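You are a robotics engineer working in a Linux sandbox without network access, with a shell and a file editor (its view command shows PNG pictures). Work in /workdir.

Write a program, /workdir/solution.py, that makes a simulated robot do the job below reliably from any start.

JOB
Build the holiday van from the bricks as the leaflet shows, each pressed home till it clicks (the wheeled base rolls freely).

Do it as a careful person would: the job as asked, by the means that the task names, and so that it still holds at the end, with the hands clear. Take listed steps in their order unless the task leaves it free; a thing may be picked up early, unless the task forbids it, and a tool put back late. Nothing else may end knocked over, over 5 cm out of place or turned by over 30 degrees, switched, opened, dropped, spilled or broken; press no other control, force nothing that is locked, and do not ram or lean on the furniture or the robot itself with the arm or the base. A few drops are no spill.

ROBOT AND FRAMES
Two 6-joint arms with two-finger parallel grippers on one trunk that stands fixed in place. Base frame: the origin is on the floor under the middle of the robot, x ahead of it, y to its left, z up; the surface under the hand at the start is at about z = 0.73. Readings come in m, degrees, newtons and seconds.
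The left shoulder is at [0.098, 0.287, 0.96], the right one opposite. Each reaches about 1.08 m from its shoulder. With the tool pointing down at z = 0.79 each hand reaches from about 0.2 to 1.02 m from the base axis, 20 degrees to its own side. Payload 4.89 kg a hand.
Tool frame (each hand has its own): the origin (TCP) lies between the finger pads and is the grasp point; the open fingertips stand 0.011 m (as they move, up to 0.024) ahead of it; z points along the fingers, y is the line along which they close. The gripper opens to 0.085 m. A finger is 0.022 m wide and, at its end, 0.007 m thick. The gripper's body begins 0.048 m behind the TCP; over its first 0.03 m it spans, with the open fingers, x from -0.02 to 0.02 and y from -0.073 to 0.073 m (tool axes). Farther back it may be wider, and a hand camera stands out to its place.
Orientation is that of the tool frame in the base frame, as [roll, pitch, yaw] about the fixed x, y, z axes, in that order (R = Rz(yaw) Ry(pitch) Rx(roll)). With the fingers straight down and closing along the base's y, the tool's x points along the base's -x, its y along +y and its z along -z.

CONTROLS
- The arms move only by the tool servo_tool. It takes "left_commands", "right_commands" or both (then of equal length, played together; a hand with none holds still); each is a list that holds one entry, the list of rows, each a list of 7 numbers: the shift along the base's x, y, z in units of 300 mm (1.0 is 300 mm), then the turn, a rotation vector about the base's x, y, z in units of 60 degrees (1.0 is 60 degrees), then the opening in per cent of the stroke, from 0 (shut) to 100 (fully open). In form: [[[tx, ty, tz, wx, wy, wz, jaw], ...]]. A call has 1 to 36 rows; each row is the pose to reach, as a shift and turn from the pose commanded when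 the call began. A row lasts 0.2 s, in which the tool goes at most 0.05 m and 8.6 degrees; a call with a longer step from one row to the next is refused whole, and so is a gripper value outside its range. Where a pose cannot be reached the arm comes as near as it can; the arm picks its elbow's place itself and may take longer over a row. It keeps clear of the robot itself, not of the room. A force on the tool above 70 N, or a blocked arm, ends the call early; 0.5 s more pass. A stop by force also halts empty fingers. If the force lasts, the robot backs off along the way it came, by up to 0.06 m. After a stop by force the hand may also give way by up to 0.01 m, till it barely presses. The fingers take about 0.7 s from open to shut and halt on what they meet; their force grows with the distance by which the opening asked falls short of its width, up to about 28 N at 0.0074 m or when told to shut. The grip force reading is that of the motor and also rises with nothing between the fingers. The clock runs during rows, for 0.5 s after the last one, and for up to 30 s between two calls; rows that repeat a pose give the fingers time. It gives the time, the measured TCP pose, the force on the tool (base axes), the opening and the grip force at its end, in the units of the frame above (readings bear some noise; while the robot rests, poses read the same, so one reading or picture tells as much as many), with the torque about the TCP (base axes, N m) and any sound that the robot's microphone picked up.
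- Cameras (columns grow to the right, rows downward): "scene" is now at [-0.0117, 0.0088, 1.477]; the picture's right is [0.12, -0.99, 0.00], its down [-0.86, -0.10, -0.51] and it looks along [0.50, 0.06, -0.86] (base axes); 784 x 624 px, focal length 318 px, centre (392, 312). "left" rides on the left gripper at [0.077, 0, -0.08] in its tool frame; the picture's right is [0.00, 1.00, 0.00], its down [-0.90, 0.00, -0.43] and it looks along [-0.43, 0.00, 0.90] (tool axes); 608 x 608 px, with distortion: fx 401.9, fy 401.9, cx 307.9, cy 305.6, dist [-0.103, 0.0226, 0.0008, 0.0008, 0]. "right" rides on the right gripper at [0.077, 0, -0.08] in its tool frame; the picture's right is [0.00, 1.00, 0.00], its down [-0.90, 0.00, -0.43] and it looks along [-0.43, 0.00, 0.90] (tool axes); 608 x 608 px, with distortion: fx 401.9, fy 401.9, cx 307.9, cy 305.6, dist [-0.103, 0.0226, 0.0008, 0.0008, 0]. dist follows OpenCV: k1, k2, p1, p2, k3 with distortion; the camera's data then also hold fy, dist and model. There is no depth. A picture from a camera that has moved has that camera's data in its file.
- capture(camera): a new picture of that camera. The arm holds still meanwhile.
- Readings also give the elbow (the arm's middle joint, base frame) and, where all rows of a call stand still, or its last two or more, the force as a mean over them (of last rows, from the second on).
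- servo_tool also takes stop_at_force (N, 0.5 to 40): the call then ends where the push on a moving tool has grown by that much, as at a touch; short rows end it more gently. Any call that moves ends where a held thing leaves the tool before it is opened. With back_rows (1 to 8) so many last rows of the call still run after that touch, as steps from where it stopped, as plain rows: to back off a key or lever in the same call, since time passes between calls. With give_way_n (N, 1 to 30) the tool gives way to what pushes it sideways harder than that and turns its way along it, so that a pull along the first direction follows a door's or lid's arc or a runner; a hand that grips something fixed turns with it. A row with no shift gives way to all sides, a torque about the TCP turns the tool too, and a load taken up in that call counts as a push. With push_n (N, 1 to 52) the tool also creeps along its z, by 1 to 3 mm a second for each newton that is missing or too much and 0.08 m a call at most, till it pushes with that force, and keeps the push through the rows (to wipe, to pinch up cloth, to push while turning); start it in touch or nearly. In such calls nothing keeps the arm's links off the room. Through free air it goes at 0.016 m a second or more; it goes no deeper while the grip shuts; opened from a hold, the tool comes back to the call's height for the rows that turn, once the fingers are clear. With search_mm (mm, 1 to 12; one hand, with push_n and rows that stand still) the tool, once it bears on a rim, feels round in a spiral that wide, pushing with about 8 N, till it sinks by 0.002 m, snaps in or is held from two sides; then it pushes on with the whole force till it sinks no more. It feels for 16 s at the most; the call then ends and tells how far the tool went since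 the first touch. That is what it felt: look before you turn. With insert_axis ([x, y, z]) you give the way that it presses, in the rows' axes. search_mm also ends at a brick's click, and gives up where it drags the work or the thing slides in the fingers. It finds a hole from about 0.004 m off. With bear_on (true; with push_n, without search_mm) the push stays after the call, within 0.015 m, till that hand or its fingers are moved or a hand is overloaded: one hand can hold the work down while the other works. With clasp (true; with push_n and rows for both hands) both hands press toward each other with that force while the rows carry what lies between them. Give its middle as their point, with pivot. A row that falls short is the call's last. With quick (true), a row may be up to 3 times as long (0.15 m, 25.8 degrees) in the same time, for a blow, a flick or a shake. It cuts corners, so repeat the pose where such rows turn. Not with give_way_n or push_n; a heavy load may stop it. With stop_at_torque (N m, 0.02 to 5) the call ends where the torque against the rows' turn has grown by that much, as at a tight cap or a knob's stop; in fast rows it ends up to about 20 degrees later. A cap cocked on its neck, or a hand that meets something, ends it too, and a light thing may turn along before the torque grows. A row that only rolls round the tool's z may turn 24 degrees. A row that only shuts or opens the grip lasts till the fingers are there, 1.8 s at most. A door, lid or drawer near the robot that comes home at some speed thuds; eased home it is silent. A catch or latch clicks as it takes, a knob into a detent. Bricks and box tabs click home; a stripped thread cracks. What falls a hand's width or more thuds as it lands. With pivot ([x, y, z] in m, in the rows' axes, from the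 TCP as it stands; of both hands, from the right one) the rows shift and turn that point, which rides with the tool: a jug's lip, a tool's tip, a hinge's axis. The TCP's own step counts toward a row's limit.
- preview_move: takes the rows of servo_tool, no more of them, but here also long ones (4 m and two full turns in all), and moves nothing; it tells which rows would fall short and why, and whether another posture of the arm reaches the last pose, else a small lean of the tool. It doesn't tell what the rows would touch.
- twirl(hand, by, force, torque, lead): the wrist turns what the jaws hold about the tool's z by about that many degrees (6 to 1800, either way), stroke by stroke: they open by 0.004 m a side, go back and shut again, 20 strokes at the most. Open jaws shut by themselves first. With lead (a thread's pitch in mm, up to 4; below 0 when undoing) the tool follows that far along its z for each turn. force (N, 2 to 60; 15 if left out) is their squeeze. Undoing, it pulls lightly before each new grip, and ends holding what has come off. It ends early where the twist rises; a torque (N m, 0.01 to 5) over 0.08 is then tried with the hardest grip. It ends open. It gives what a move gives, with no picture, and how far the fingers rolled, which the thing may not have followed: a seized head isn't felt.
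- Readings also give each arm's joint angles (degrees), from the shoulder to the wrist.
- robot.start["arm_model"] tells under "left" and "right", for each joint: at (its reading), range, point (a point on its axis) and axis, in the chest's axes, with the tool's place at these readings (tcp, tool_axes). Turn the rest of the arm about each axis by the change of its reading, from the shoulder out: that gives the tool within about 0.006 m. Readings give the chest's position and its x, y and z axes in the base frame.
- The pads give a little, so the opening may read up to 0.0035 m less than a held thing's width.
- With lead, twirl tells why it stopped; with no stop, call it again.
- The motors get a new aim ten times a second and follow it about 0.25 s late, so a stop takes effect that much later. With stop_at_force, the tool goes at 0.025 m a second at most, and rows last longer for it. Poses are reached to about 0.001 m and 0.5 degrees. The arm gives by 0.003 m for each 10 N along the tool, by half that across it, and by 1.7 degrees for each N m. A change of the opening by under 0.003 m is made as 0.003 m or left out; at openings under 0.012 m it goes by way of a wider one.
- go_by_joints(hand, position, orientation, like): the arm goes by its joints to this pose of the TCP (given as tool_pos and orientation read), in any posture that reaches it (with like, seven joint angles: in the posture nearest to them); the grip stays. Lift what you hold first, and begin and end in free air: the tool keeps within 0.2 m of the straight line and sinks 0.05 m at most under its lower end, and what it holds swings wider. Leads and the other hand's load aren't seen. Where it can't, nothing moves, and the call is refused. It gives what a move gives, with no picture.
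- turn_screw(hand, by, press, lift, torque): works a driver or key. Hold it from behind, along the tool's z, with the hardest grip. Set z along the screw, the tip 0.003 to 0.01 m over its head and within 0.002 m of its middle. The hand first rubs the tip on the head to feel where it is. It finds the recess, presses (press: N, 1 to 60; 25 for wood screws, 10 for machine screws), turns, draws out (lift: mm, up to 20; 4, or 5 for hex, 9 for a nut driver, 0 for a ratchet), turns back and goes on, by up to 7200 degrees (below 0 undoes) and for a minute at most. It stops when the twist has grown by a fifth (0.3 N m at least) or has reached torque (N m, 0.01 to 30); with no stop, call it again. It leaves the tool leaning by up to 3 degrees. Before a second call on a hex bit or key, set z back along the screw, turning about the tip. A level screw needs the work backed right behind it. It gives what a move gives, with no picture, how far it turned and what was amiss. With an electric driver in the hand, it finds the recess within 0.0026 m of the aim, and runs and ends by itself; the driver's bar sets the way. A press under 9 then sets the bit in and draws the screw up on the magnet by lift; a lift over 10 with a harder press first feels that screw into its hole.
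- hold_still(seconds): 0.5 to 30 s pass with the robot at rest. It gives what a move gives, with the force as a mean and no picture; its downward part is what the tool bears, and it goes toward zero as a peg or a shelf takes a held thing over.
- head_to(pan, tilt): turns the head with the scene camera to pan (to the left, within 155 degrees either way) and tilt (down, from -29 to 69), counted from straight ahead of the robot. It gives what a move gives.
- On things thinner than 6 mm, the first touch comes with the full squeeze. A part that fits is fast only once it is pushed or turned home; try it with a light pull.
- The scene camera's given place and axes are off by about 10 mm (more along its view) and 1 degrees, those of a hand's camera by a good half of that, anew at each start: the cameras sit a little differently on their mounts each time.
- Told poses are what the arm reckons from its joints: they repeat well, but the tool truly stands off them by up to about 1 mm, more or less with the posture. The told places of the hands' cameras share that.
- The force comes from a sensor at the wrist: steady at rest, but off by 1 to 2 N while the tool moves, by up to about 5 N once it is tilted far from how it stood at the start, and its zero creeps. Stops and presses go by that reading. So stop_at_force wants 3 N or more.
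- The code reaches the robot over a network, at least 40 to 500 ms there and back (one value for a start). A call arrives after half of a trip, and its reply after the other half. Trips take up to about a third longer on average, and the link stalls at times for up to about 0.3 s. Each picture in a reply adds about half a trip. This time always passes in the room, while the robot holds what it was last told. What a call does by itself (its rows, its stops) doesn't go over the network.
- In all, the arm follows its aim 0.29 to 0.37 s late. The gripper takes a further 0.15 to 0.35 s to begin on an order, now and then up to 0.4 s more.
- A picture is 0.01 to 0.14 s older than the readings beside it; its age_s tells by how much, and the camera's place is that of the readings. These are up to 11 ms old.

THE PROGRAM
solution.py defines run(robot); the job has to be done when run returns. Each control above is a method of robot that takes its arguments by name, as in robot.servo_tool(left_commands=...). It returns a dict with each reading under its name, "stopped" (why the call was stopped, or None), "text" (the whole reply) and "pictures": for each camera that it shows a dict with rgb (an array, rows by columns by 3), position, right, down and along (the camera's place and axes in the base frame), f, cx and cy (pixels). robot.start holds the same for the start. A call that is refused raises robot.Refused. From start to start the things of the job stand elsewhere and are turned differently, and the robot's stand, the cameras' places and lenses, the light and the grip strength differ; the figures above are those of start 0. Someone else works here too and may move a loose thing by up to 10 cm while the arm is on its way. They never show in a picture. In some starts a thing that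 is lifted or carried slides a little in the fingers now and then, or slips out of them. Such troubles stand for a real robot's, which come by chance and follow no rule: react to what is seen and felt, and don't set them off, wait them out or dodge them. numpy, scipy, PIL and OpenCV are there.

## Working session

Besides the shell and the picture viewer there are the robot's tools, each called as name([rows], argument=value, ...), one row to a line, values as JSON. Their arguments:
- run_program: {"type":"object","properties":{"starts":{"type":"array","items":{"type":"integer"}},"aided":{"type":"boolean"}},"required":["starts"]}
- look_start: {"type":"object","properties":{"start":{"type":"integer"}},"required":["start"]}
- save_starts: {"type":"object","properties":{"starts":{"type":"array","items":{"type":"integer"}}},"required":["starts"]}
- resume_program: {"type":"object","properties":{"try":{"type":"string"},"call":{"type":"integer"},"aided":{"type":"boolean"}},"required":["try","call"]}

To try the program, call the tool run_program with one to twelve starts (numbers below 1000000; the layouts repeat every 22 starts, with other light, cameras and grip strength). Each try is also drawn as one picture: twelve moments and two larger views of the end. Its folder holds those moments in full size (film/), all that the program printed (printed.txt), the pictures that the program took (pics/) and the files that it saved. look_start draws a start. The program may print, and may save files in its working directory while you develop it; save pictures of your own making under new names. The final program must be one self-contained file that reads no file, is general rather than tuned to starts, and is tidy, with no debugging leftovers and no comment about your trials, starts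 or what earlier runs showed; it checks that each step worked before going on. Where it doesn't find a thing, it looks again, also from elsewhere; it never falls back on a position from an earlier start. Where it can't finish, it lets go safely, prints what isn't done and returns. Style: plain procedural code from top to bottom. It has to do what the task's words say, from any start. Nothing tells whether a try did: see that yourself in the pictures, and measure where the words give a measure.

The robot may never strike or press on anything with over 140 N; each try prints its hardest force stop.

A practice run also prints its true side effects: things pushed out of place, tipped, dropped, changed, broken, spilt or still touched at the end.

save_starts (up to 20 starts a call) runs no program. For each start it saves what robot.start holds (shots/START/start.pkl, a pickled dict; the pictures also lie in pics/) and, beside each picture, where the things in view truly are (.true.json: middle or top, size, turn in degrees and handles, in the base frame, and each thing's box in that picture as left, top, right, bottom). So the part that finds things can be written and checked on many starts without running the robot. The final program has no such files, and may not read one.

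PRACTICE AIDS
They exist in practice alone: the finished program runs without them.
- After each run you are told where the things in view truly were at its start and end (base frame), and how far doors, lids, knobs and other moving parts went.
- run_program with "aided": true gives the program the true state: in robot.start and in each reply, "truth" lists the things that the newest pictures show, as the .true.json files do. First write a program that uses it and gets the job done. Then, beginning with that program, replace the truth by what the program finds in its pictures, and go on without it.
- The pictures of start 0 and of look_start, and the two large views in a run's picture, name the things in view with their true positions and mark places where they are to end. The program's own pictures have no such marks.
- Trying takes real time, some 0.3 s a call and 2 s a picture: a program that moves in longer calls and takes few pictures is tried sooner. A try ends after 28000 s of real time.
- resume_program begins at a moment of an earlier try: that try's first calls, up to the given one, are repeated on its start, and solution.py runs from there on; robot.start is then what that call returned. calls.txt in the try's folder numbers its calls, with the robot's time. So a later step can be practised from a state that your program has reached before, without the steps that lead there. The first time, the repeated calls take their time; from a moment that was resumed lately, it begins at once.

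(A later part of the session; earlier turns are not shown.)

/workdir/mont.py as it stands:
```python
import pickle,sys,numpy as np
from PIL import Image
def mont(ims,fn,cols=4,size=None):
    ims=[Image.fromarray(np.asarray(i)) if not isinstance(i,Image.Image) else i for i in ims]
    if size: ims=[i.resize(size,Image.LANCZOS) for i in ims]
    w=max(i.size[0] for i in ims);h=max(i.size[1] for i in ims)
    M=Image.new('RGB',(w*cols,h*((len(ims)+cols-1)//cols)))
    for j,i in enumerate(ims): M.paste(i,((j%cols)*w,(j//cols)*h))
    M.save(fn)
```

```bash
cd /workdir && cat src/b_vision.py src/c_detect.py
```

```text
# ---------------------------------------------------------------- pictures

def make_view(picture, tool=None, opening=None, fix=None):
    """A picture with its camera's pose, its gradients and the own fingers that hide some of it."""
    axes = Rotation.from_matrix(np.array([picture["right"], picture["down"], picture["along"]]).T).as_matrix()
    told = frame(axes, picture["position"])
    rgb = np.asarray(picture["rgb"])[..., :3].astype(np.float32)
    soft = cv2.GaussianBlur(rgb, (0, 0), 0.6)
    view = {"rgb": rgb, "told": told, "camera": told if fix is None else told @ fix, "tool": tool, "opening": opening,
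            "focal": np.array([picture["f"], picture.get("fy", picture["f"])]),
            "centre": np.array([picture["cx"], picture["cy"]]), "dist": picture.get("dist", np.zeros(5)),
            "dx": cv2.Scharr(soft, -1, 1, 0) / 32, "dy": cv2.Scharr(soft, -1, 0, 1) / 32,
            "light": cv2.GaussianBlur(rgb.mean(2), (0, 0), 2) + 30, "fingers": np.zeros((0, 10, 4)),
            "valid": np.ones(rgb.shape[:2], np.uint8)}
    if tool is not None:
        boxes = gripper_boxes(opening)[:11]
        view["fingers"] = moved_solids(np.array([block(*box) for box in boxes]), tool)
        view["hiding"] = [carry(tool, list(itertools.product(*box.T))) for box in boxes]
    return view


def project(view, points):
    local = (points - view["camera"][:3, 3]) @ view["camera"][:3, :3]
    depth = np.maximum(local[..., 2], 0.005)
    x, y = local[..., 0] / depth, local[..., 1] / depth
    k1, k2, p1, p2, k3 = view["dist"]
    r2 = np.minimum(x * x + y * y, 2.0)
    scale = 1 + r2 * (k1 + r2 * (k2 + r2 * k3))
    bent = np.stack([x * scale + 2 * p1 * x * y + p2 * (r2 + 2 * x * x),
                     y * scale + p1 * (r2 + 2 * y * y) + 2 * p2 * x * y], -1)
    return bent * view["focal"] + view["centre"]


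def in_picture(view, pixels, margin=3):
    size = np.array(view["rgb"].shape[1::-1])
    return ((pixels > margin) & (pixels < size - 1 - margin)).all(-1)


def sample(image, pixels, how=cv2.INTER_LINEAR):
    return cv2.remap(image, pixels.astype(np.float32), None, how, borderMode=cv2.BORDER_REPLICATE)


def visible_edges(view, model, pose, blockers=()):
    """The model's edge samples that this view should show, and their share of all that face it."""
    eye = view["camera"][:3, 3]
    local_eye = carry(inverse(pose), eye)
    edges = model["edges"][facing_edges(model["edges"], local_eye)]
    edges = edges[~hidden(edges[:, :3], local_eye, model["solids"])]
    points = carry(pose, edges[:, :3])
    pixels = project(view, points)
    keep = in_picture(view, pixels) & (sample(view["valid"], pixels[None])[0] > 0)
    others = np.concatenate([view["fingers"], *blockers])
    if len(others):
        keep &= ~hidden(points, eye, others)
    return edges[keep], keep.mean()


def match_edges(view, edges, pose, reach):
    """Seeks each edge sample along its normal in the picture.

    Gives the samples' places, the pixels that they move per metre, the offsets
    found, the edges' strengths (0 to 1) and their weights.
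    """
    points = carry(pose, edges[:, :3])
    pixels = project(view, points)
    slope = np.stack([project(view, points + 1e-5 * axis) - pixels for axis in np.eye(3)], -1) / 1e-5
    along = np.einsum("nij,nj->ni", slope, edges[:, 3:6] @ pose[:3, :3].T)
    weight = edges[:, 13] * np.linalg.norm(along, axis=1)
    normal = unit(along[:, ::-1] * [1, -1])
    steps = np.arange(-reach - 0.5, reach + 0.75, 0.5)
    line = pixels[:, None] + steps[:, None] * normal[:, None]
    dx, dy = sample(view["dx"], line, cv2.INTER_CUBIC), sample(view["dy"], line, cv2.INTER_CUBIC)
    nx, ny = normal[:, 0, None, None], normal[:, 1, None, None]
    across = np.linalg.norm(dx * nx + dy * ny, axis=2)
    slant = np.linalg.norm(dy * nx - dx * ny, axis=2)
    contrast = np.maximum(across - slant, 0)[:, 1:-1] / sample(view["light"], pixels[:, None])
    peak = (across[:, 1:-1] >= across[:, :-2]) & (across[:, 1:-1] > across[:, 2:])
    strength = peak * contrast ** 2 / (contrast ** 2 + 0.03 ** 2)
    best = (strength * contrast ** 0.25 * np.exp(-0.7 * (steps[1:-1] / reach) ** 2)).argmax(1)
    rows = np.arange(len(best))
    before, top, after = (across[rows, best + i] for i in range(3))
    offset = steps[best + 1] + 0.25 * np.clip((after - before) / np.maximum(2 * top - before - after, 1e-6), -1, 1)
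    return points, np.einsum("ni,nij->nj", normal, slope), offset, strength[rows, best], weight


def fit(views, model, pose, reaches=(4, 3, 3, 2, 2, 1.5, 1.5), blockers=(), spins=FREE):
    """Fits the model's edges to the views, turning it only about the axes spins.

    Gives the pose, the share of its edges that are there (support) and how much
    of it is in view (shown).
    """
    freedoms = block_diag(np.eye(3), np.reshape(spins, (-1, 3)))
    damping = np.diag([2e4] * 3 + [30] * len(spins))
    failed = {"pose": pose, "support": 0.0, "shown": 0.0}
    for index, reach in enumerate(reaches):
        if index % 4 == 0:
            seen = [(view, *visible_edges(view, model, pose, blockers)) for view in views]
            seen = [entry for entry in seen if len(entry[1]) > 20]
            if not seen:
                return failed
        found = [match_edges(view, edges, pose, reach) for view, edges, _ in seen]
        points, slope, offset, strength, weight = (np.concatenate(column) for column in zip(*found))
        centre = points.mean(0)
        rows = np.c_[slope, np.cross(points - centre, slope)] @ freedoms.T
        step = np.zeros(len(freedoms))
        for _ in range(4):
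            trust = weight * strength / (1 + ((offset - rows @ step) / (0.3 * reach)) ** 2) ** 2
            step = np.linalg.solve(rows.T @ (rows * trust[:, None]) + damping, rows.T @ (trust * offset))
        pose = nudged(pose, step @ freedoms, centre)
    agrees = strength * np.exp(-0.5 * ((offset - rows @ step) / 0.6) ** 2)
    return {"pose": pose, "support": float(agrees @ weight / weight.sum()), "shown": max(share for *_, share in seen)}


def slide_fit(view, model, pose, radius, depths=(0,), blockers=(), spins=FREE):
    """Slides the model over the picture by up to radius (m), then fits it at the best few places."""
    edges, _ = visible_edges(view, model, pose, blockers)
    if len(edges) < 20:
        return fit([view], model, pose, blockers=blockers, spins=spins)
    edges = edges[::1 + len(edges) // 400]
    points = carry(pose, edges[:, :3])
    ray = unit(points.mean(0) - view["camera"][:3, 3])
    first = unit(np.cross(ray, view["camera"][:3, 1]))
    ticks = np.arange(-radius, radius + 1e-9, 0.6 * MM)
    plane = (ticks[:, None, None] * first + ticks[None, :, None] * np.cross(ray, first)).reshape(-1, 3)
    pixels = project(view, points)
    normal = unit((project(view, points + 1e-5 * edges[:, 3:6] @ pose[:3, :3].T) - pixels)[:, ::-1] * [1, -1])
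    peaks = []
    for depth in depths:
        shifts = plane + depth * ray
        tried = project(view, points + shifts[:, None])
        across = sample(view["dx"], tried) * normal[:, 0, None] + sample(view["dy"], tried) * normal[:, 1, None]
        contrast = np.linalg.norm(across, axis=2) / sample(view["light"], tried)
        score = ((contrast / (contrast + 0.05)) @ edges[:, 13]).reshape(len(ticks), -1).astype(np.float32)
        peaks += [(score.flat[i], shifts[i]) for i in np.flatnonzero(score >= cv2.dilate(score, np.ones((5, 5))))]
    peaks.sort(key=lambda peak: -peak[0])
    fits = [fit([view], model, shifted(pose, shift), blockers=blockers, spins=spins)
            for score, shift in peaks[:3] if score >= 0.85 * peaks[0][0]]
    return max(fits, key=lambda result: result["support"])


def locate(view, model, pose, radius, depth=0.0, blockers=(), spins=FREE):
    """Finds the model near a guess that may be off by radius across the view and by depth along it."""
    depths = np.linspace(-depth, depth, 1 + 2 * int(np.ceil(depth / (3 * MM))))
    best = slide_fit(view, model, pose, radius, depths, blockers, spins)
    outline = dict(model, edges=model["edges"][model["edges"][:, 13] > 1.3 * MM])
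    for _ in range(3):
        if best["support"] > 0.8:
            break
        rough = fit([view], outline, best["pose"], (7, 6, 5, 4), blockers, spins)["pose"]
        again = max(fit([view], model, rough, blockers=blockers, spins=spins),
                    slide_fit(view, model, best["pose"], 2.4 * MM, (-3 * MM, 0, 3 * MM), blockers, spins),
                    key=lambda result: result["support"])
        if again["support"] < best["support"] + 0.01:
            break
        best = again
    return best


# ---------------------------------------------------------------- finding the board and the parts

def find_board(views):
    """The pose of the grey board on the wooden table, and how well it stands out."""
    cell = 5 * MM
    x, y = np.meshgrid(np.arange(-0.2, 1.5, cell), np.arange(-0.95, 0.95, cell))
    grey, wood = np.zeros((2, *x.shape), np.float32)
    for view in views:
        pixels = project(view, np.stack([x, y, 0 * x + BOARD_Z], -1))
        rgb, seen = sample(view["rgb"], pixels) + 10, in_picture(view, pixels)
        warmth, light = np.log(rgb[..., 0] / rgb[..., 2]), rgb.mean(2)
        grey = np.maximum(grey, np.clip((0.55 - warmth) / 0.3, 0, 1) * np.clip((light - 50) / 30, 0, 1) * seen)
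        wood = np.maximum(wood, np.clip((warmth - 0.35) / 0.3, 0, 1) * seen)
    u, v = np.meshgrid(*[np.arange(-100, 101) * cell] * 2)
    best = (-1, None)
    for yaw in np.arange(-90, 90, 1.5):
        c, s = np.cos(np.radians(yaw)), np.sin(np.radians(yaw))
        out = np.maximum(np.abs(c * u + s * v) - BOARD_HALF[0], np.abs(c * v - s * u) - BOARD_HALF[1])
        inner, rim, outer = ((mask / mask.sum()).astype(np.float32) for mask in
                             (out < 0, (out < 0) & (out > -0.025), (out > 0) & (out < 0.025)))
        score = (cv2.filter2D(grey, -1, inner + rim - outer, borderType=cv2.BORDER_CONSTANT) +
                 cv2.filter2D(wood, -1, outer - rim, borderType=cv2.BORDER_CONSTANT)) / 3
        at = score.argmax()
        if score.flat[at] > best[0]:
            best = (float(score.flat[at]), frame(turn("z", yaw), (x.flat[at], y.flat[at], BOARD_Z)))
    return best[1], best[0]


def refine_board(views, board):
    """Fits the board's upper rim to the views."""
    corners = np.array([(-1, -1, 0), (1, -1, 0), (1, 1, 0), (-1, 1, 0)]) * np.r_[BOARD_HALF, 0]
    rim = np.vstack([line_edge(a, b, UP, UP)[::3] for a, b in zip(corners, np.roll(corners, 1, 0))])
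    model = {"edges": rim, "solids": block((-0.1, -0.1, -0.02), (0.1, 0.1, -0.01))[None]}
    return fit(views, model, board, (10, 8, 6, 4, 3, 2), spins=LEVEL)


def board_outside(board, points):
    """How far the points lie outside the board's outline (below 0 on the board)."""
    return (np.abs(carry(inverse(board), points)[..., :2]) - BOARD_HALF).max(-1)


def hull(view, points):
    return cv2.convexHull(np.round(project(view, points)).clip(-5000, 5000).astype(np.int32))


def disc(size):
    return cv2.getStructuringElement(cv2.MORPH_ELLIPSE, (size, size))


def grown(mask, size):
    return cv2.dilate(mask.astype(np.uint8), disc(size)) > 0


def outline_mask(view, model, pose):
    mask = np.zeros(view["rgb"].shape[:2], np.uint8)
    return cv2.fillConvexPoly(mask, hull(view, carry(pose, model["edges"][::3, :3])), 1) > 0


def top_view(view, board, margin):
    """The view as a camera at the same place would see it straight down, one pixel to the millimetre."""
    eye = carry(inverse(board), view["camera"][:3, 3])
    height = eye[2] - 12 * MM
    half = BOARD_HALF + margin + 0.03
    low, high = np.maximum(-half, eye[:2] - 1.3 * height), np.minimum(half, eye[:2] + 1.3 * height)
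    x, y = np.meshgrid(np.arange(low[0], high[0], MM), np.arange(high[1], low[1], -MM))
    if min(x.shape) < 40:
        return None
    points = carry(board, np.stack([x, y, 0 * x + 12 * MM], -1))
    pixels = project(view, points)
    blur = max(0.3, 0.4 * view["focal"][0] * MM / height)
    fingers = np.zeros(view["rgb"].shape[:2], np.uint8)
    for corners in view["hiding"]:
        cv2.fillConvexPoly(fingers, hull(view, corners), 1)
    valid = in_picture(view, pixels) & (sample(cv2.dilate(fingers, disc(25)), pixels) == 0)
    top = make_view({"rgb": sample(cv2.GaussianBlur(view["rgb"], (0, 0), blur), pixels, cv2.INTER_CUBIC).clip(0, 255),
                     "position": view["camera"][:3, 3], "right": board[:3, 0], "down": -board[:3, 1], "along": -UP,
                     "f": height / MM, "cx": (eye[0] - low[0]) / MM, "cy": (high[1] - eye[1]) / MM})
    top.update(valid=valid.astype(np.uint8), points=points, outside=board_outside(board, points), board=board)
    return top


def busy_mask(top):
    """Where edges of several directions meet, as on the parts and not on the board."""
    xx, xy, yy = (cv2.GaussianBlur((top[a] * top[b]).sum(2) / top["light"] ** 2, (0, 0), 4)
                  for a, b in (("dx", "dx"), ("dx", "dy"), ("dy", "dy")))
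    corners = np.sqrt(np.maximum((xx + yy) / 2 - np.hypot((xx - yy) / 2, xy), 0))
    return (corners > 0.038) & ~grown(top["valid"] == 0, 7)


def tints(top, busy):
    """The log of each pixel's colour over that of the bare board nearby."""
    rgb = np.log(cv2.GaussianBlur(top["rgb"], (0, 0), 0.7) + 6)
    bare = (top["valid"] > 0) & (top["outside"] < -0.015) & ~grown(busy, 25)
    grey = np.median(rgb[bare] if bare.sum() > 500 else rgb[top["valid"] > 0], 0)
    spread = np.dstack([rgb * bare[..., None], bare]).astype(np.float32)
    spread = cv2.blur(cv2.blur(spread, (61, 61)), (61, 61))
    return rgb - (spread[..., :3] + 0.1 * grey) / (spread[..., 3:] + 0.1)


def has_colour(tint, colour):
    """Whether a tint may be that colour; glare makes all of them pale."""
    r, g, b = np.moveaxis(tint, -1, 0)
    return {"blue": (b - r > 0.2) & (b - g > 0.1) & (b > -0.9),
            "green": (g - r > 0.15) & (g - b > 0.1),
            "red": (r - g > 0.25) & (g - b < 0.35 * (r - g)),
            "yellow": (r - g > 0) & (g - b > 0.1 + 0.6 * (r - g)) & (r > -0.5),
            "white": (np.abs(r - g) < 0.25) & (g - b > -0.25) & (g - b < 0.4) & (g > -0.3),
            "any": np.ones(r.shape, bool)}[colour]


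def direction_maps(top):
    """For eight directions, how near each pixel lies to an edge that faces that way."""
    xx, xy, yy = ((top[a] * top[b]).sum(2) for a, b in (("dx", "dx"), ("dx", "dy"), ("dy", "dy")))
    maps = []
    for arc in np.arange(8) * np.pi / 8:
        swing = (xx - yy) / 2 * np.cos(2 * arc) + xy * np.sin(2 * arc)
        across, slant = (np.sqrt(np.maximum((xx + yy) / 2 + sign * swing, 0)) for sign in (1, -1))
        contrast = np.maximum(across - 1.5 * slant, 0) / top["light"]
        strength = (contrast ** 2 / (contrast ** 2 + 0.05 ** 2)).astype(np.float32)
        maps.append(cv2.GaussianBlur(cv2.dilate(strength, disc(3)), (0, 0), 1.0))
    maps = np.array(maps)
    maps = top["valid"] * (maps - 0.4 * maps.mean(0) - 0.15)
    return np.pad(maps, ((0, 0), (120, 120), (120, 120))).astype(np.float32)


def resting_turns(kind, effort, axes):
    """How a part may lie: upright; with more effort leaning about one of the axes, on a side or on its head."""
    period = 360 / len(symmetries(kind))
    step = 3 if kind == "van" else 7.5 if effort else 5
    upright = [turn("z", yaw) for yaw in np.arange(0, period, step)]
    if not effort:
        return np.array(upright)
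    sides = [turn("x", 180)] + ([] if kind == "plate" else [turn("y", -90), turn("x", 90)])
    if kind == "slope":
        sides += [turn("y", 90), turn("y", 142), turn("x", -90)]
    lying = [turn("z", yaw) @ side for side in sides for yaw in np.arange(0, 360, step)]
    if effort == 1:
        return np.array(lying + [turn(axis, lean) @ one for axis in axes for lean in (14, 24, 34) for one in upright])
    ways = [turn("z", way)[:, 0] for way in range(0, 360, 45)]
    return np.array([turn(axis, lean) @ one for axis in ways for lean in (18, 36) for one in upright] +
                    [turn(axis, 24) @ one for axis in axes for one in lying])


def template_poses(top, kind, spots, effort, count):
    """The likeliest poses of a part whose middle shows at one of the spots (pixels)."""
    model, board, maps, eye = MODELS[kind], top["board"], top["maps"], top["camera"][:3, 3]
    anchor = spots[np.linalg.norm(spots - spots.mean(0), axis=1).argmin()]
    local = carry(inverse(board), top["points"][anchor[1], anchor[0]])[:2]
    rims = [np.sign(local[i]) * np.cross(UP, board[:3, i]) for i in (0, 1) if abs(local[i]) > BOARD_HALF[i] - 0.06]
    turns = resting_turns(kind, effort, rims)
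    heights = BOARD_Z - ((model["corners"] - model["middle"]) @ turns[:, 2].T).min(0)
    heights -= 6 * MM * bool(rims) * (1 + (np.abs(turns[:, 2]).max(1) < 0.99))

    def on_ray(spot, z):
        ray = top["points"][spot[1], spot[0]] - eye
        return eye + np.multiply.outer((z - eye[2]) / ray[2], ray)

    edges = model["edges"][np.random.default_rng(0).permutation(len(model["edges"]))]
    samples = 300 if kind == "van" else 150
    starts = (spots[:, 1] + 120) * maps.shape[2] + spots[:, 0] + 120
    scores = []
    for rotation, middle in zip(turns, on_ray(anchor, heights)):
        shown = edges[facing_edges(edges, (eye - middle) @ rotation + model["middle"])]
        part = shown[:samples]
        points = (part[:, :3] - model["middle"]) @ rotation.T + middle
        pixels, ahead = project(top, np.array([points, points + MM * part[:, 3:6] @ rotation.T]))
        along = ahead - pixels
        way = np.round(np.arctan2(along[:, 0], -along[:, 1]) / (np.pi / 8)).astype(int) % 8
        offset = np.round(pixels - anchor).astype(int).clip(-119, 119)
        index = (way * maps.shape[1] + offset[:, 1]) * maps.shape[2] + offset[:, 0]
        weight = part[:, 13] / MM * np.linalg.norm(along, axis=1) * len(shown) / len(part)
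        scores.append(weight.astype(np.float32) @ maps.take(index[:, None] + starts))
    poses = []
    for best in np.argsort(-np.max(scores, 1)):
        middle = on_ray(spots[scores[best].argmax()], heights[best])
        pose = frame(turns[best], middle - turns[best] @ model["middle"])
        if all(pose_gap(kind, pose, other) > 8 * MM for other in poses):
            poses.append(pose)
        if len(poses) == count:
            break
    return poses


def symmetries(kind):
    nx, ny, _, _ = KINDS[kind]
    return [frame(turn("z", yaw)) for yaw in range(0, 360, 360 if kind in ("slope", "van") else 90 if nx == ny else 180)]


def pose_gap(kind, a, b):
    """How far the corners of a part move between two poses, at the least."""
    corners = MODELS[kind]["corners"]
    return min(np.linalg.norm(carry(a @ same, corners) - carry(b, corners), axis=1).max() for same in symmetries(kind))


def middle_of(part):
    return carry(part["pose"], MODELS[part["kind"]]["middle"])


def lowest(kind, pose):
    return carry(pose, MODELS[kind]["edges"][:, :3])[:, 2].min()


def edge_pixels(top):
    """The top view's edge pixels, the way that each runs and its strength (0 to 1)."""
    dx, dy = (np.int16(1000 * top[axis] / top["light"][..., None]) for axis in ("dx", "dy"))
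    row, column = np.nonzero(cv2.Canny(dx, dy, 12, 24, L2gradient=True) * top["valid"])
    slopes = dx[row, column] + 1j * dy[row, column]
    across, contrast = np.angle((slopes ** 2).sum(1)) / 2, np.linalg.norm(slopes, axis=1) / 1000
    return np.c_[column, row], np.c_[-np.sin(across), np.cos(across)], contrast ** 2 / (contrast ** 2 + 0.04 ** 2)


def rated(result, kind, top, blockers):
    """Rates a fit by the edge pixels that it explains and those that it leaves over, if colour and height are right."""
    model, pose = MODELS[kind], result["pose"]
    inside = outline_mask(top, model, pose) & (top["valid"] > 0)
    edges = moved_edges(visible_edges(top, model, pose, blockers)[0], pose)
    if not (len(edges) > 20 and inside.any() and TABLE_Z - 18 * MM < lowest(kind, pose) < BOARD_Z + 22 * MM and
            has_colour(np.median(top["tint"][inside], 0), KINDS[kind][3])):
        return dict(result, kind=kind, rating=-np.inf)
    pixels = project(top, edges[:, :3])
    along = unit(project(top, edges[:, :3] + MM * edges[:, 3:6]) - pixels)
    close = grown(inside, 3)[top["edges"][0][:, 1], top["edges"][0][:, 0]]
    spots, ways, strength = (column[close] for column in top["edges"])
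    distance, index = cKDTree(pixels).query(spots, 6)
    agrees = (np.exp(-0.5 * (np.maximum(distance - 0.9, 0) / 0.6) ** 2) * (along[index] * ways[:, None]).sum(2) ** 4).max(1)
    spare = strength @ (distance[:, 0] > 2.5)
    return dict(result, kind=kind, spare=spare, rating=strength @ agrees * (0.4 + result["support"]) - spare)


def stands_firm(part, board):
    """Whether an upright part has its weight well over the board, at the board's height."""
    return board_outside(board, middle_of(part)) < -15 * MM and abs(part["pose"][2, 3] - BOARD_Z) < 5 * MM


def explain(view, top, kinds, spots, efforts, blockers):
    """The part that best explains a patch of the top view."""
    best = {"rating": -np.inf, "support": 0.0}
    for effort in efforts:
        level, spins = effort == 0, FREE if effort else LEVEL
        guesses = [rated(fit([top], MODELS[kind], pose, (4, 3, 2, 1.5), blockers, spins), kind, top, blockers)
                   for kind in kinds for pose in template_poses(top, kind, spots, effort, 3 if level else 5)]
        guesses.sort(key=lambda guess: -guess["rating"])
        for rank, guess in enumerate(guesses):
            kind = guess["kind"]
            rivals = sum(other["kind"] == kind for other in guesses[:rank])
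            if kind == "van" or guess["rating"] > max(60, 0.5 * guesses[0]["rating"]) and rivals < (2 if level else 3):
                result = locate(view, MODELS[kind], guess["pose"], 2.4 * MM, 6 * MM, blockers, spins)
                result = rated(result, kind, top, blockers)
                result["rating"] *= (1.0, 0.88, 0.8)[effort]
                best = max(best, result, key=lambda one: one["rating"])
        if best["support"] > 0.62 and best["spare"] < 0.08 * best["rating"] and (effort or stands_firm(best, top["board"])):
            break
    return best


def patch_mask(top, busy, colours):
    """The pixels that may show parts of these colours."""
    mask = np.any([has_colour(top["tint"], colour) for colour in colours], 0)
    if "white" in colours:
        mask &= busy | grown(busy, 41) & (top["tint"][..., 1] > 0.2)
    else:
        mask &= busy if "any" in colours else grown(busy, 15)
    return cv2.morphologyEx(mask.astype(np.uint8), cv2.MORPH_OPEN, np.ones((3, 3))) > 0


def detect(view, board, kinds, margin=0.06, known=(), near=None, radius=0.15):
    """The parts of the given kinds that the view shows, and the places of patches that fit none.

    known lists the parts that are already accounted for.
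    """
    top = top_view(view, board, margin)
    if top is None or top["valid"].sum() < 2000:
        return [], []
    busy = busy_mask(top)
    top.update(tint=tints(top, busy), maps=direction_maps(top), edges=edge_pixels(top))
    wanted = (top["outside"] < margin) & (top["valid"] > 0)
    if near is not None:
        wanted &= np.linalg.norm((top["points"] - near)[..., :2], axis=2) < radius
    inner = cv2.distanceTransform(np.pad(top["valid"][1:-1, 1:-1], 1), cv2.DIST_L2, 3) > 22
    taken, blockers = np.zeros_like(busy), []
    for part in known:
        taken |= outline_mask(top, MODELS[part["kind"]], part["pose"])
        blockers.append(moved_solids(MODELS[part["kind"]]["bodies"], part["pose"]))
    parts, riddles = [], []
    for colours in (["any"], ["blue"], ["green"], ["red"], ["white", "yellow"]):
        choice = [kind for kind in kinds if KINDS[kind][3] in colours]
        size, least = (30, 0.4) if "any" in colours else (15, 0.085)
        left = patch_mask(top, busy, colours) & (top["outside"] < margin)
        for _ in range(2 if "any" in colours else 16):
            left &= ~grown(taken, 19)
            density = cv2.GaussianBlur(left.astype(np.float32), (0, 0), size) * (wanted & ~taken)
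            if not choice or density.max() < least:
                break
            seed = np.unravel_index(density.argmax(), density.shape)
            around = np.hypot(*(np.indices(busy.shape) - np.reshape(seed, (2, 1, 1)))) < 1.8 * size
            spots = np.argwhere((around & ~taken)[::2, ::2])[:, ::-1] * 2
            thorough = inner[seed] and "any" not in colours
            best = explain(view, top, choice, spots, (0, 1, 2) if thorough else (0,), blockers)
            if best["rating"] > 120 and best["support"] > 0.5:
                taken |= outline_mask(top, MODELS[best["kind"]], best["pose"])
                blockers.append(moved_solids(MODELS[best["kind"]]["bodies"], best["pose"]))
                parts.append(best)
                if "any" in colours:
                    break
            else:
                left &= ~grown(around, 13)
                if thorough:
                    riddles.append(top["points"][seed])
    return parts, riddles
```

```bash
cd /workdir && cat devtail.py lg.sh mk.sh vis.py; ps aux | grep -c mon
```

```text
# ======== dev harness
import time as _t, pickle as _pk, traceback as _tb, os as _os
np.set_printoptions(precision=2, suppress=True, linewidth=200)
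_L = open('log.txt', 'a'); _T0 = _t.time(); _depth = [0]; _J = {}; _calls = [0]; _views = []
def _log(*a):
    print('%4d %3d ' % (_t.time() - _T0, _calls[0]) + ' ' * _depth[0], *a, file=_L, flush=True)
def _p(pose): return '[%.1f %.1f %.1f y%.1f t%.1f]' % (*(pose[:3, 3] * 1000), heading(pose), min(angle(pose[:3, 2], UP), 999))
def _s(x):
    if isinstance(x, np.ndarray): return _p(x) if x.shape == (4, 4) else str(np.round(x * 1000, 1))
    if isinstance(x, dict):
        if 'robot' in x: return ''
        if 'rgb' in x: return 'view%d' % x.get('n', -1)
        if 'tool' in x and 'part' in x: return '<%s %s tool%s w%.0f/%.0f %s>' % (x['hand'], x['part']['kind'], _p(x['tool']), x['width'] * 1e3, x['opening'] * 1e3, 'BUILD' if x['down'] is None else 'down' + _p(x['down']) + _p(x['down'] @ x['grip']))
        if 'pose' in x: return '%s%s s%.2f/%.2f r%.0f' % (x.get('kind', ''), _p(x['pose']), x.get('support', 0), x.get('shown', 0), x.get('rating', 0))
        return 'dict'
    if isinstance(x, (list, tuple)): return '(' + ', '.join(_s(i) for i in x) + ')'
    if isinstance(x, float): return '%.4g' % x
    return str(x)
def _wrap(name, after=None, enter=True):
    f = globals()[name]
    def g(*a, **k):
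        if enter: _log('>', name, _s([x for x in a if not (isinstance(x, dict) and 'robot' in x)]))
        _depth[0] += 1
        try: r = f(*a, **k)
        finally: _depth[0] -= 1
        if not enter or r is not None or after: _log('<' if enter else '=', name, _s(r), after(*a) if after else '')
        return r
    globals()[name] = g
_servo0, _look0, _build0 = servo, look, build
def servo(job, hand, poses, start, **o):
    ok = _servo0(job, hand, poses, start, **o); _calls[0] += 1; r = job['now']
    heard = [l for l in r['text'].split('\n') if 'heard' in l]
    tool = tool_pose(job, hand); err = (tool[:3, 3] - poses[-1][:3, 3]) * 1000 if np.any(start != np.eye(4)) else ''
    _log('.', hand[0], len(poses), o or '', _p(tool), err, 'F', r[hand + '_wrist_force'], 'w%.1f' % (r[hand + '_opening'] * 1000), 't%.0f' % r['time_s'], *heard, ('STOP ' + str(r['stopped'])) if r['stopped'] else '')
    return ok
_listen0 = listen
def listen(job, reply):
    if 'time_s' not in reply or 'pictures' in reply and 'left_opening' not in reply:
        if len(_views) == 3 or 'heard' in reply.get('text', ''): _log('CAPTURE heard?', list(reply), reply.get('text', '')[:300].replace('\n', '|'))
    _listen0(job, reply)
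def look(job, hand):
    v = _look0(job, hand); _calls[0] += 1 + (not _views); v['n'] = len(_views); _views.append(1)
    _pk.dump(dict({k: v[k] for k in v if k not in ('dx', 'dy', 'light', 'rgb', 'valid')}, rgb=v['rgb'].astype(np.uint8), job={k: job[k] for k in job if k not in ('robot', 'now')}, now={k: x for k, x in job['now'].items() if k != 'pictures'}), open('view%03d.pkl' % v['n'], 'wb'))
    _log('look', hand, 'view%d' % v['n']); return v
def build(job, kind, seat):
    _pk.dump(({k: job[k] for k in job if k not in ('robot', 'now')}, MODELS['van']), open('state%02d.pkl' % len(job['built']), 'wb'))
    _log('#### BUILD', len(job['built']), kind); _J['job'] = job; _J['seat'] = seat
    if len(job['built']) >= _LIMIT: return False
    return _build0(job, kind, seat)
for _n in ('see_board', 'seek_van', 'inspect', 'grasp', 'set_down', 'put_back', 'put_on', 'push_home', 'note_loss', 'fetch'): _wrap(_n)
_wrap('calibrate', lambda job, hand: '' if job['fixes'][hand] is None else _p(job['fixes'][hand]) + _p(job['van']['pose']))
_wrap('survey', lambda job, r: _p(job['board']) + ' n=%d\n     ' % len(job['parts']) + '\n     '.join(_s(p) for p in job['parts']))
_wrap('track_van', lambda job, *a: _s(job['van']), False)
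_wrap('measure', lambda job: _p(inverse(job['van']['pose'] @ _J['seat']) @ tool_pose(job, job['held']['hand']) @ job['held']['grip']), False)
_wrap('see_held', lambda job, *a: _p(job['held']['grip']), False)
for _n in ('plan_for', 'detect', 'check_seat'): _wrap(_n, None, False)
_run0 = run
def run(robot):
    try: _run0(robot)
    except Exception: _log(_tb.format_exc()); print(_tb.format_exc()[-600:])
    _log('END'); print('built', len(_J['job']['built']) if _J else 0, end=' '); import resource; print('real %.0f s, %d calls, cpu %.0f s, %d MB' % (_t.time() - _T0, _calls[0], _t.process_time(), resource.getrusage(0).ru_maxrss / 1024))
#!/bin/bash
# lg.sh run : short log (no plain moves / looks)
grep -v "look \|see_held True\|track_van True\|= detect\|> inspect\|> fetch\|< fetch True\|> grasp\|< grasp True" runs/$1/log.txt | awk '!/^ *[0-9]+ +[0-9]+ +\. / || /STOP|heard/' | cut -c6-${2:-170} | sed 's/  */ /g'
#!/bin/bash
# mk.sh [limit] : dev build ; mk.sh final : clean build
cd /workdir; cat src/[a-z]_*.py > solution.py
if [ "$1" != final ]; then cat devtail.py >> solution.py; echo "_LIMIT = ${1:-99}" >> solution.py; fi
python3 -m py_compile solution.py && wc -l solution.py
import glob,pickle
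for f in sorted(glob.glob('/workdir/src/[a-z]_*.py')): exec(compile(open(f).read(),f,'exec'))
np.set_printoptions(precision=2,suppress=True,linewidth=170)
from mont import mont
def tool_of(r,h): return frame(Rotation.from_euler('xyz',r[h+'_orientation'],degrees=True).as_matrix(),r[h+'_tool_pos'])
def view_of(x,fix=None):
    h=x['hand']
    if h=='scene': return make_view(x['pic'])
    return make_view(x['pic'],tool_of(x['r'],h),x['r'][h+'_opening'],fix)
def things_of(x):
    t=x['truth']; t=t['things'] if isinstance(t,dict) else t
    return [a for a in t if 'size' in a]
NAMES={'blue two-by-four brick':('brick',-90),'blue two-by-four sloped brick':('slope',0),'white one-by-four window frame':('windscreen',-90),'white one-by-three window frame':('window',0),'white three-by-four building plate':('plate',-90),'red two-by-two brick':('red',0),'yellow two-by-two brick':('yellow',0),'green round brick':('green',0),'dark grey wheeled base':('van',0)}
def true_pose(t):
    k,d=NAMES[t['name']]
    return k,frame(turn('z',t['yaw']+d),[t['centre'][0],t['centre'][1],t['foot_top_z'][0]])
def draw(view,items,zoom=4,pad=15,gamma=0.8,blockers=()):
    P=[project(view,carry(p,visible_edges(view,m,p,blockers)[0][:,:3])) for m,p in items]
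    A=np.vstack(P); lo=np.maximum(A.min(0)-pad,0).astype(int); hi=(A.max(0)+pad).astype(int)
    im=(255*(view['rgb'][lo[1]:hi[1],lo[0]:hi[0]]/255)**gamma).astype(np.uint8)
    im=cv2.resize(im,None,fx=zoom,fy=zoom,interpolation=cv2.INTER_CUBIC)
    for i,p in enumerate(P):
        for q in (p-lo+0.5)*zoom-0.5: cv2.circle(im,tuple(np.round(q*8).astype(int)),8 if zoom>2 else 4,[(0,255,0),(255,0,255),(255,255,0)][i%3],-1,cv2.LINE_AA,3)
    return im
def load(run,n):
    """view, job from a dev run"""
    v=pickle.load(open('/workdir/runs/%s/view%03d.pkl'%(run,n),'rb'))
    t=v['told']; pic=dict(rgb=v['rgb'],position=t[:3,3],right=t[:3,0],down=t[:3,1],along=t[:3,2],f=v['focal'][0],fy=v['focal'][1],cx=v['centre'][0],cy=v['centre'][1],dist=v['dist'])
    view=make_view(pic,v['tool'],v['opening'],inverse(t)@v['camera']); view['hiding']=v['hiding']
    job=v['job']; job['now']=v['now']
    MODELS['van']=build_model('van')
    for k,s in job['built']: MODELS['van']=joined(MODELS['van'],k,s)
    return view,job
def seat_of(i):
    _,k,a,l,h=LEAFLET[i]; return k,frame(None,(a*PITCH,l*PITCH,DECK+h))
def P(pose): return '[%.1f %.1f %.1f y%.1f t%.1f]' % (*(pose[:3, 3] * 1000), heading(pose), angle(pose[:3, 2], UP))
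def agree(view,model,pose,blockers=()):
    e,_=visible_edges(view,model,pose,blockers)
    pts,slope,off,st,w=match_edges(view,e,pose,1.5)
    return project(view,pts),st*np.exp(-0.5*(off/0.6)**2),w
def draw2(view,items,zoom=2,box=None,gamma=0.8):
    """items: (model,pose,blockers); green = found, red = missing"""
    R=[agree(view,*it) for it in items]; A=np.vstack([r[0] for r in R])
    lo=np.maximum(A.min(0)-10,0).astype(int); hi=(A.max(0)+10).astype(int)
    if box is not None: lo,hi=np.array(box[:2]),np.array(box[2:])
    im=(255*(view['rgb'][lo[1]:hi[1],lo[0]:hi[0]]/255)**gamma).astype(np.uint8)
    im=cv2.resize(im,None,fx=zoom,fy=zoom,interpolation=cv2.INTER_CUBIC); raw=im.copy()
    for p,a,w in R:
        for q,s in zip((p-lo+0.5)*zoom-0.5,a): cv2.circle(im,tuple(np.round(q*8).astype(int)),9,(0,255,0) if s>0.5 else (255,0,0),-1,cv2.LINE_AA,3)
    return np.hstack([raw,im])
def save(name,ims,cols=1):
    from PIL import Image
    h=max(i.shape[0] for i in ims); w=max(i.shape[1] for i in ims); rows=-(-len(ims)//cols)
    o=np.zeros((rows*h,cols*w,3),np.uint8)
    for k,i in enumerate(ims): o[k//cols*h:k//cols*h+i.shape[0],k%cols*w:k%cols*w+i.shape[1]]=i
    Image.fromarray(o).save(name)
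2
```

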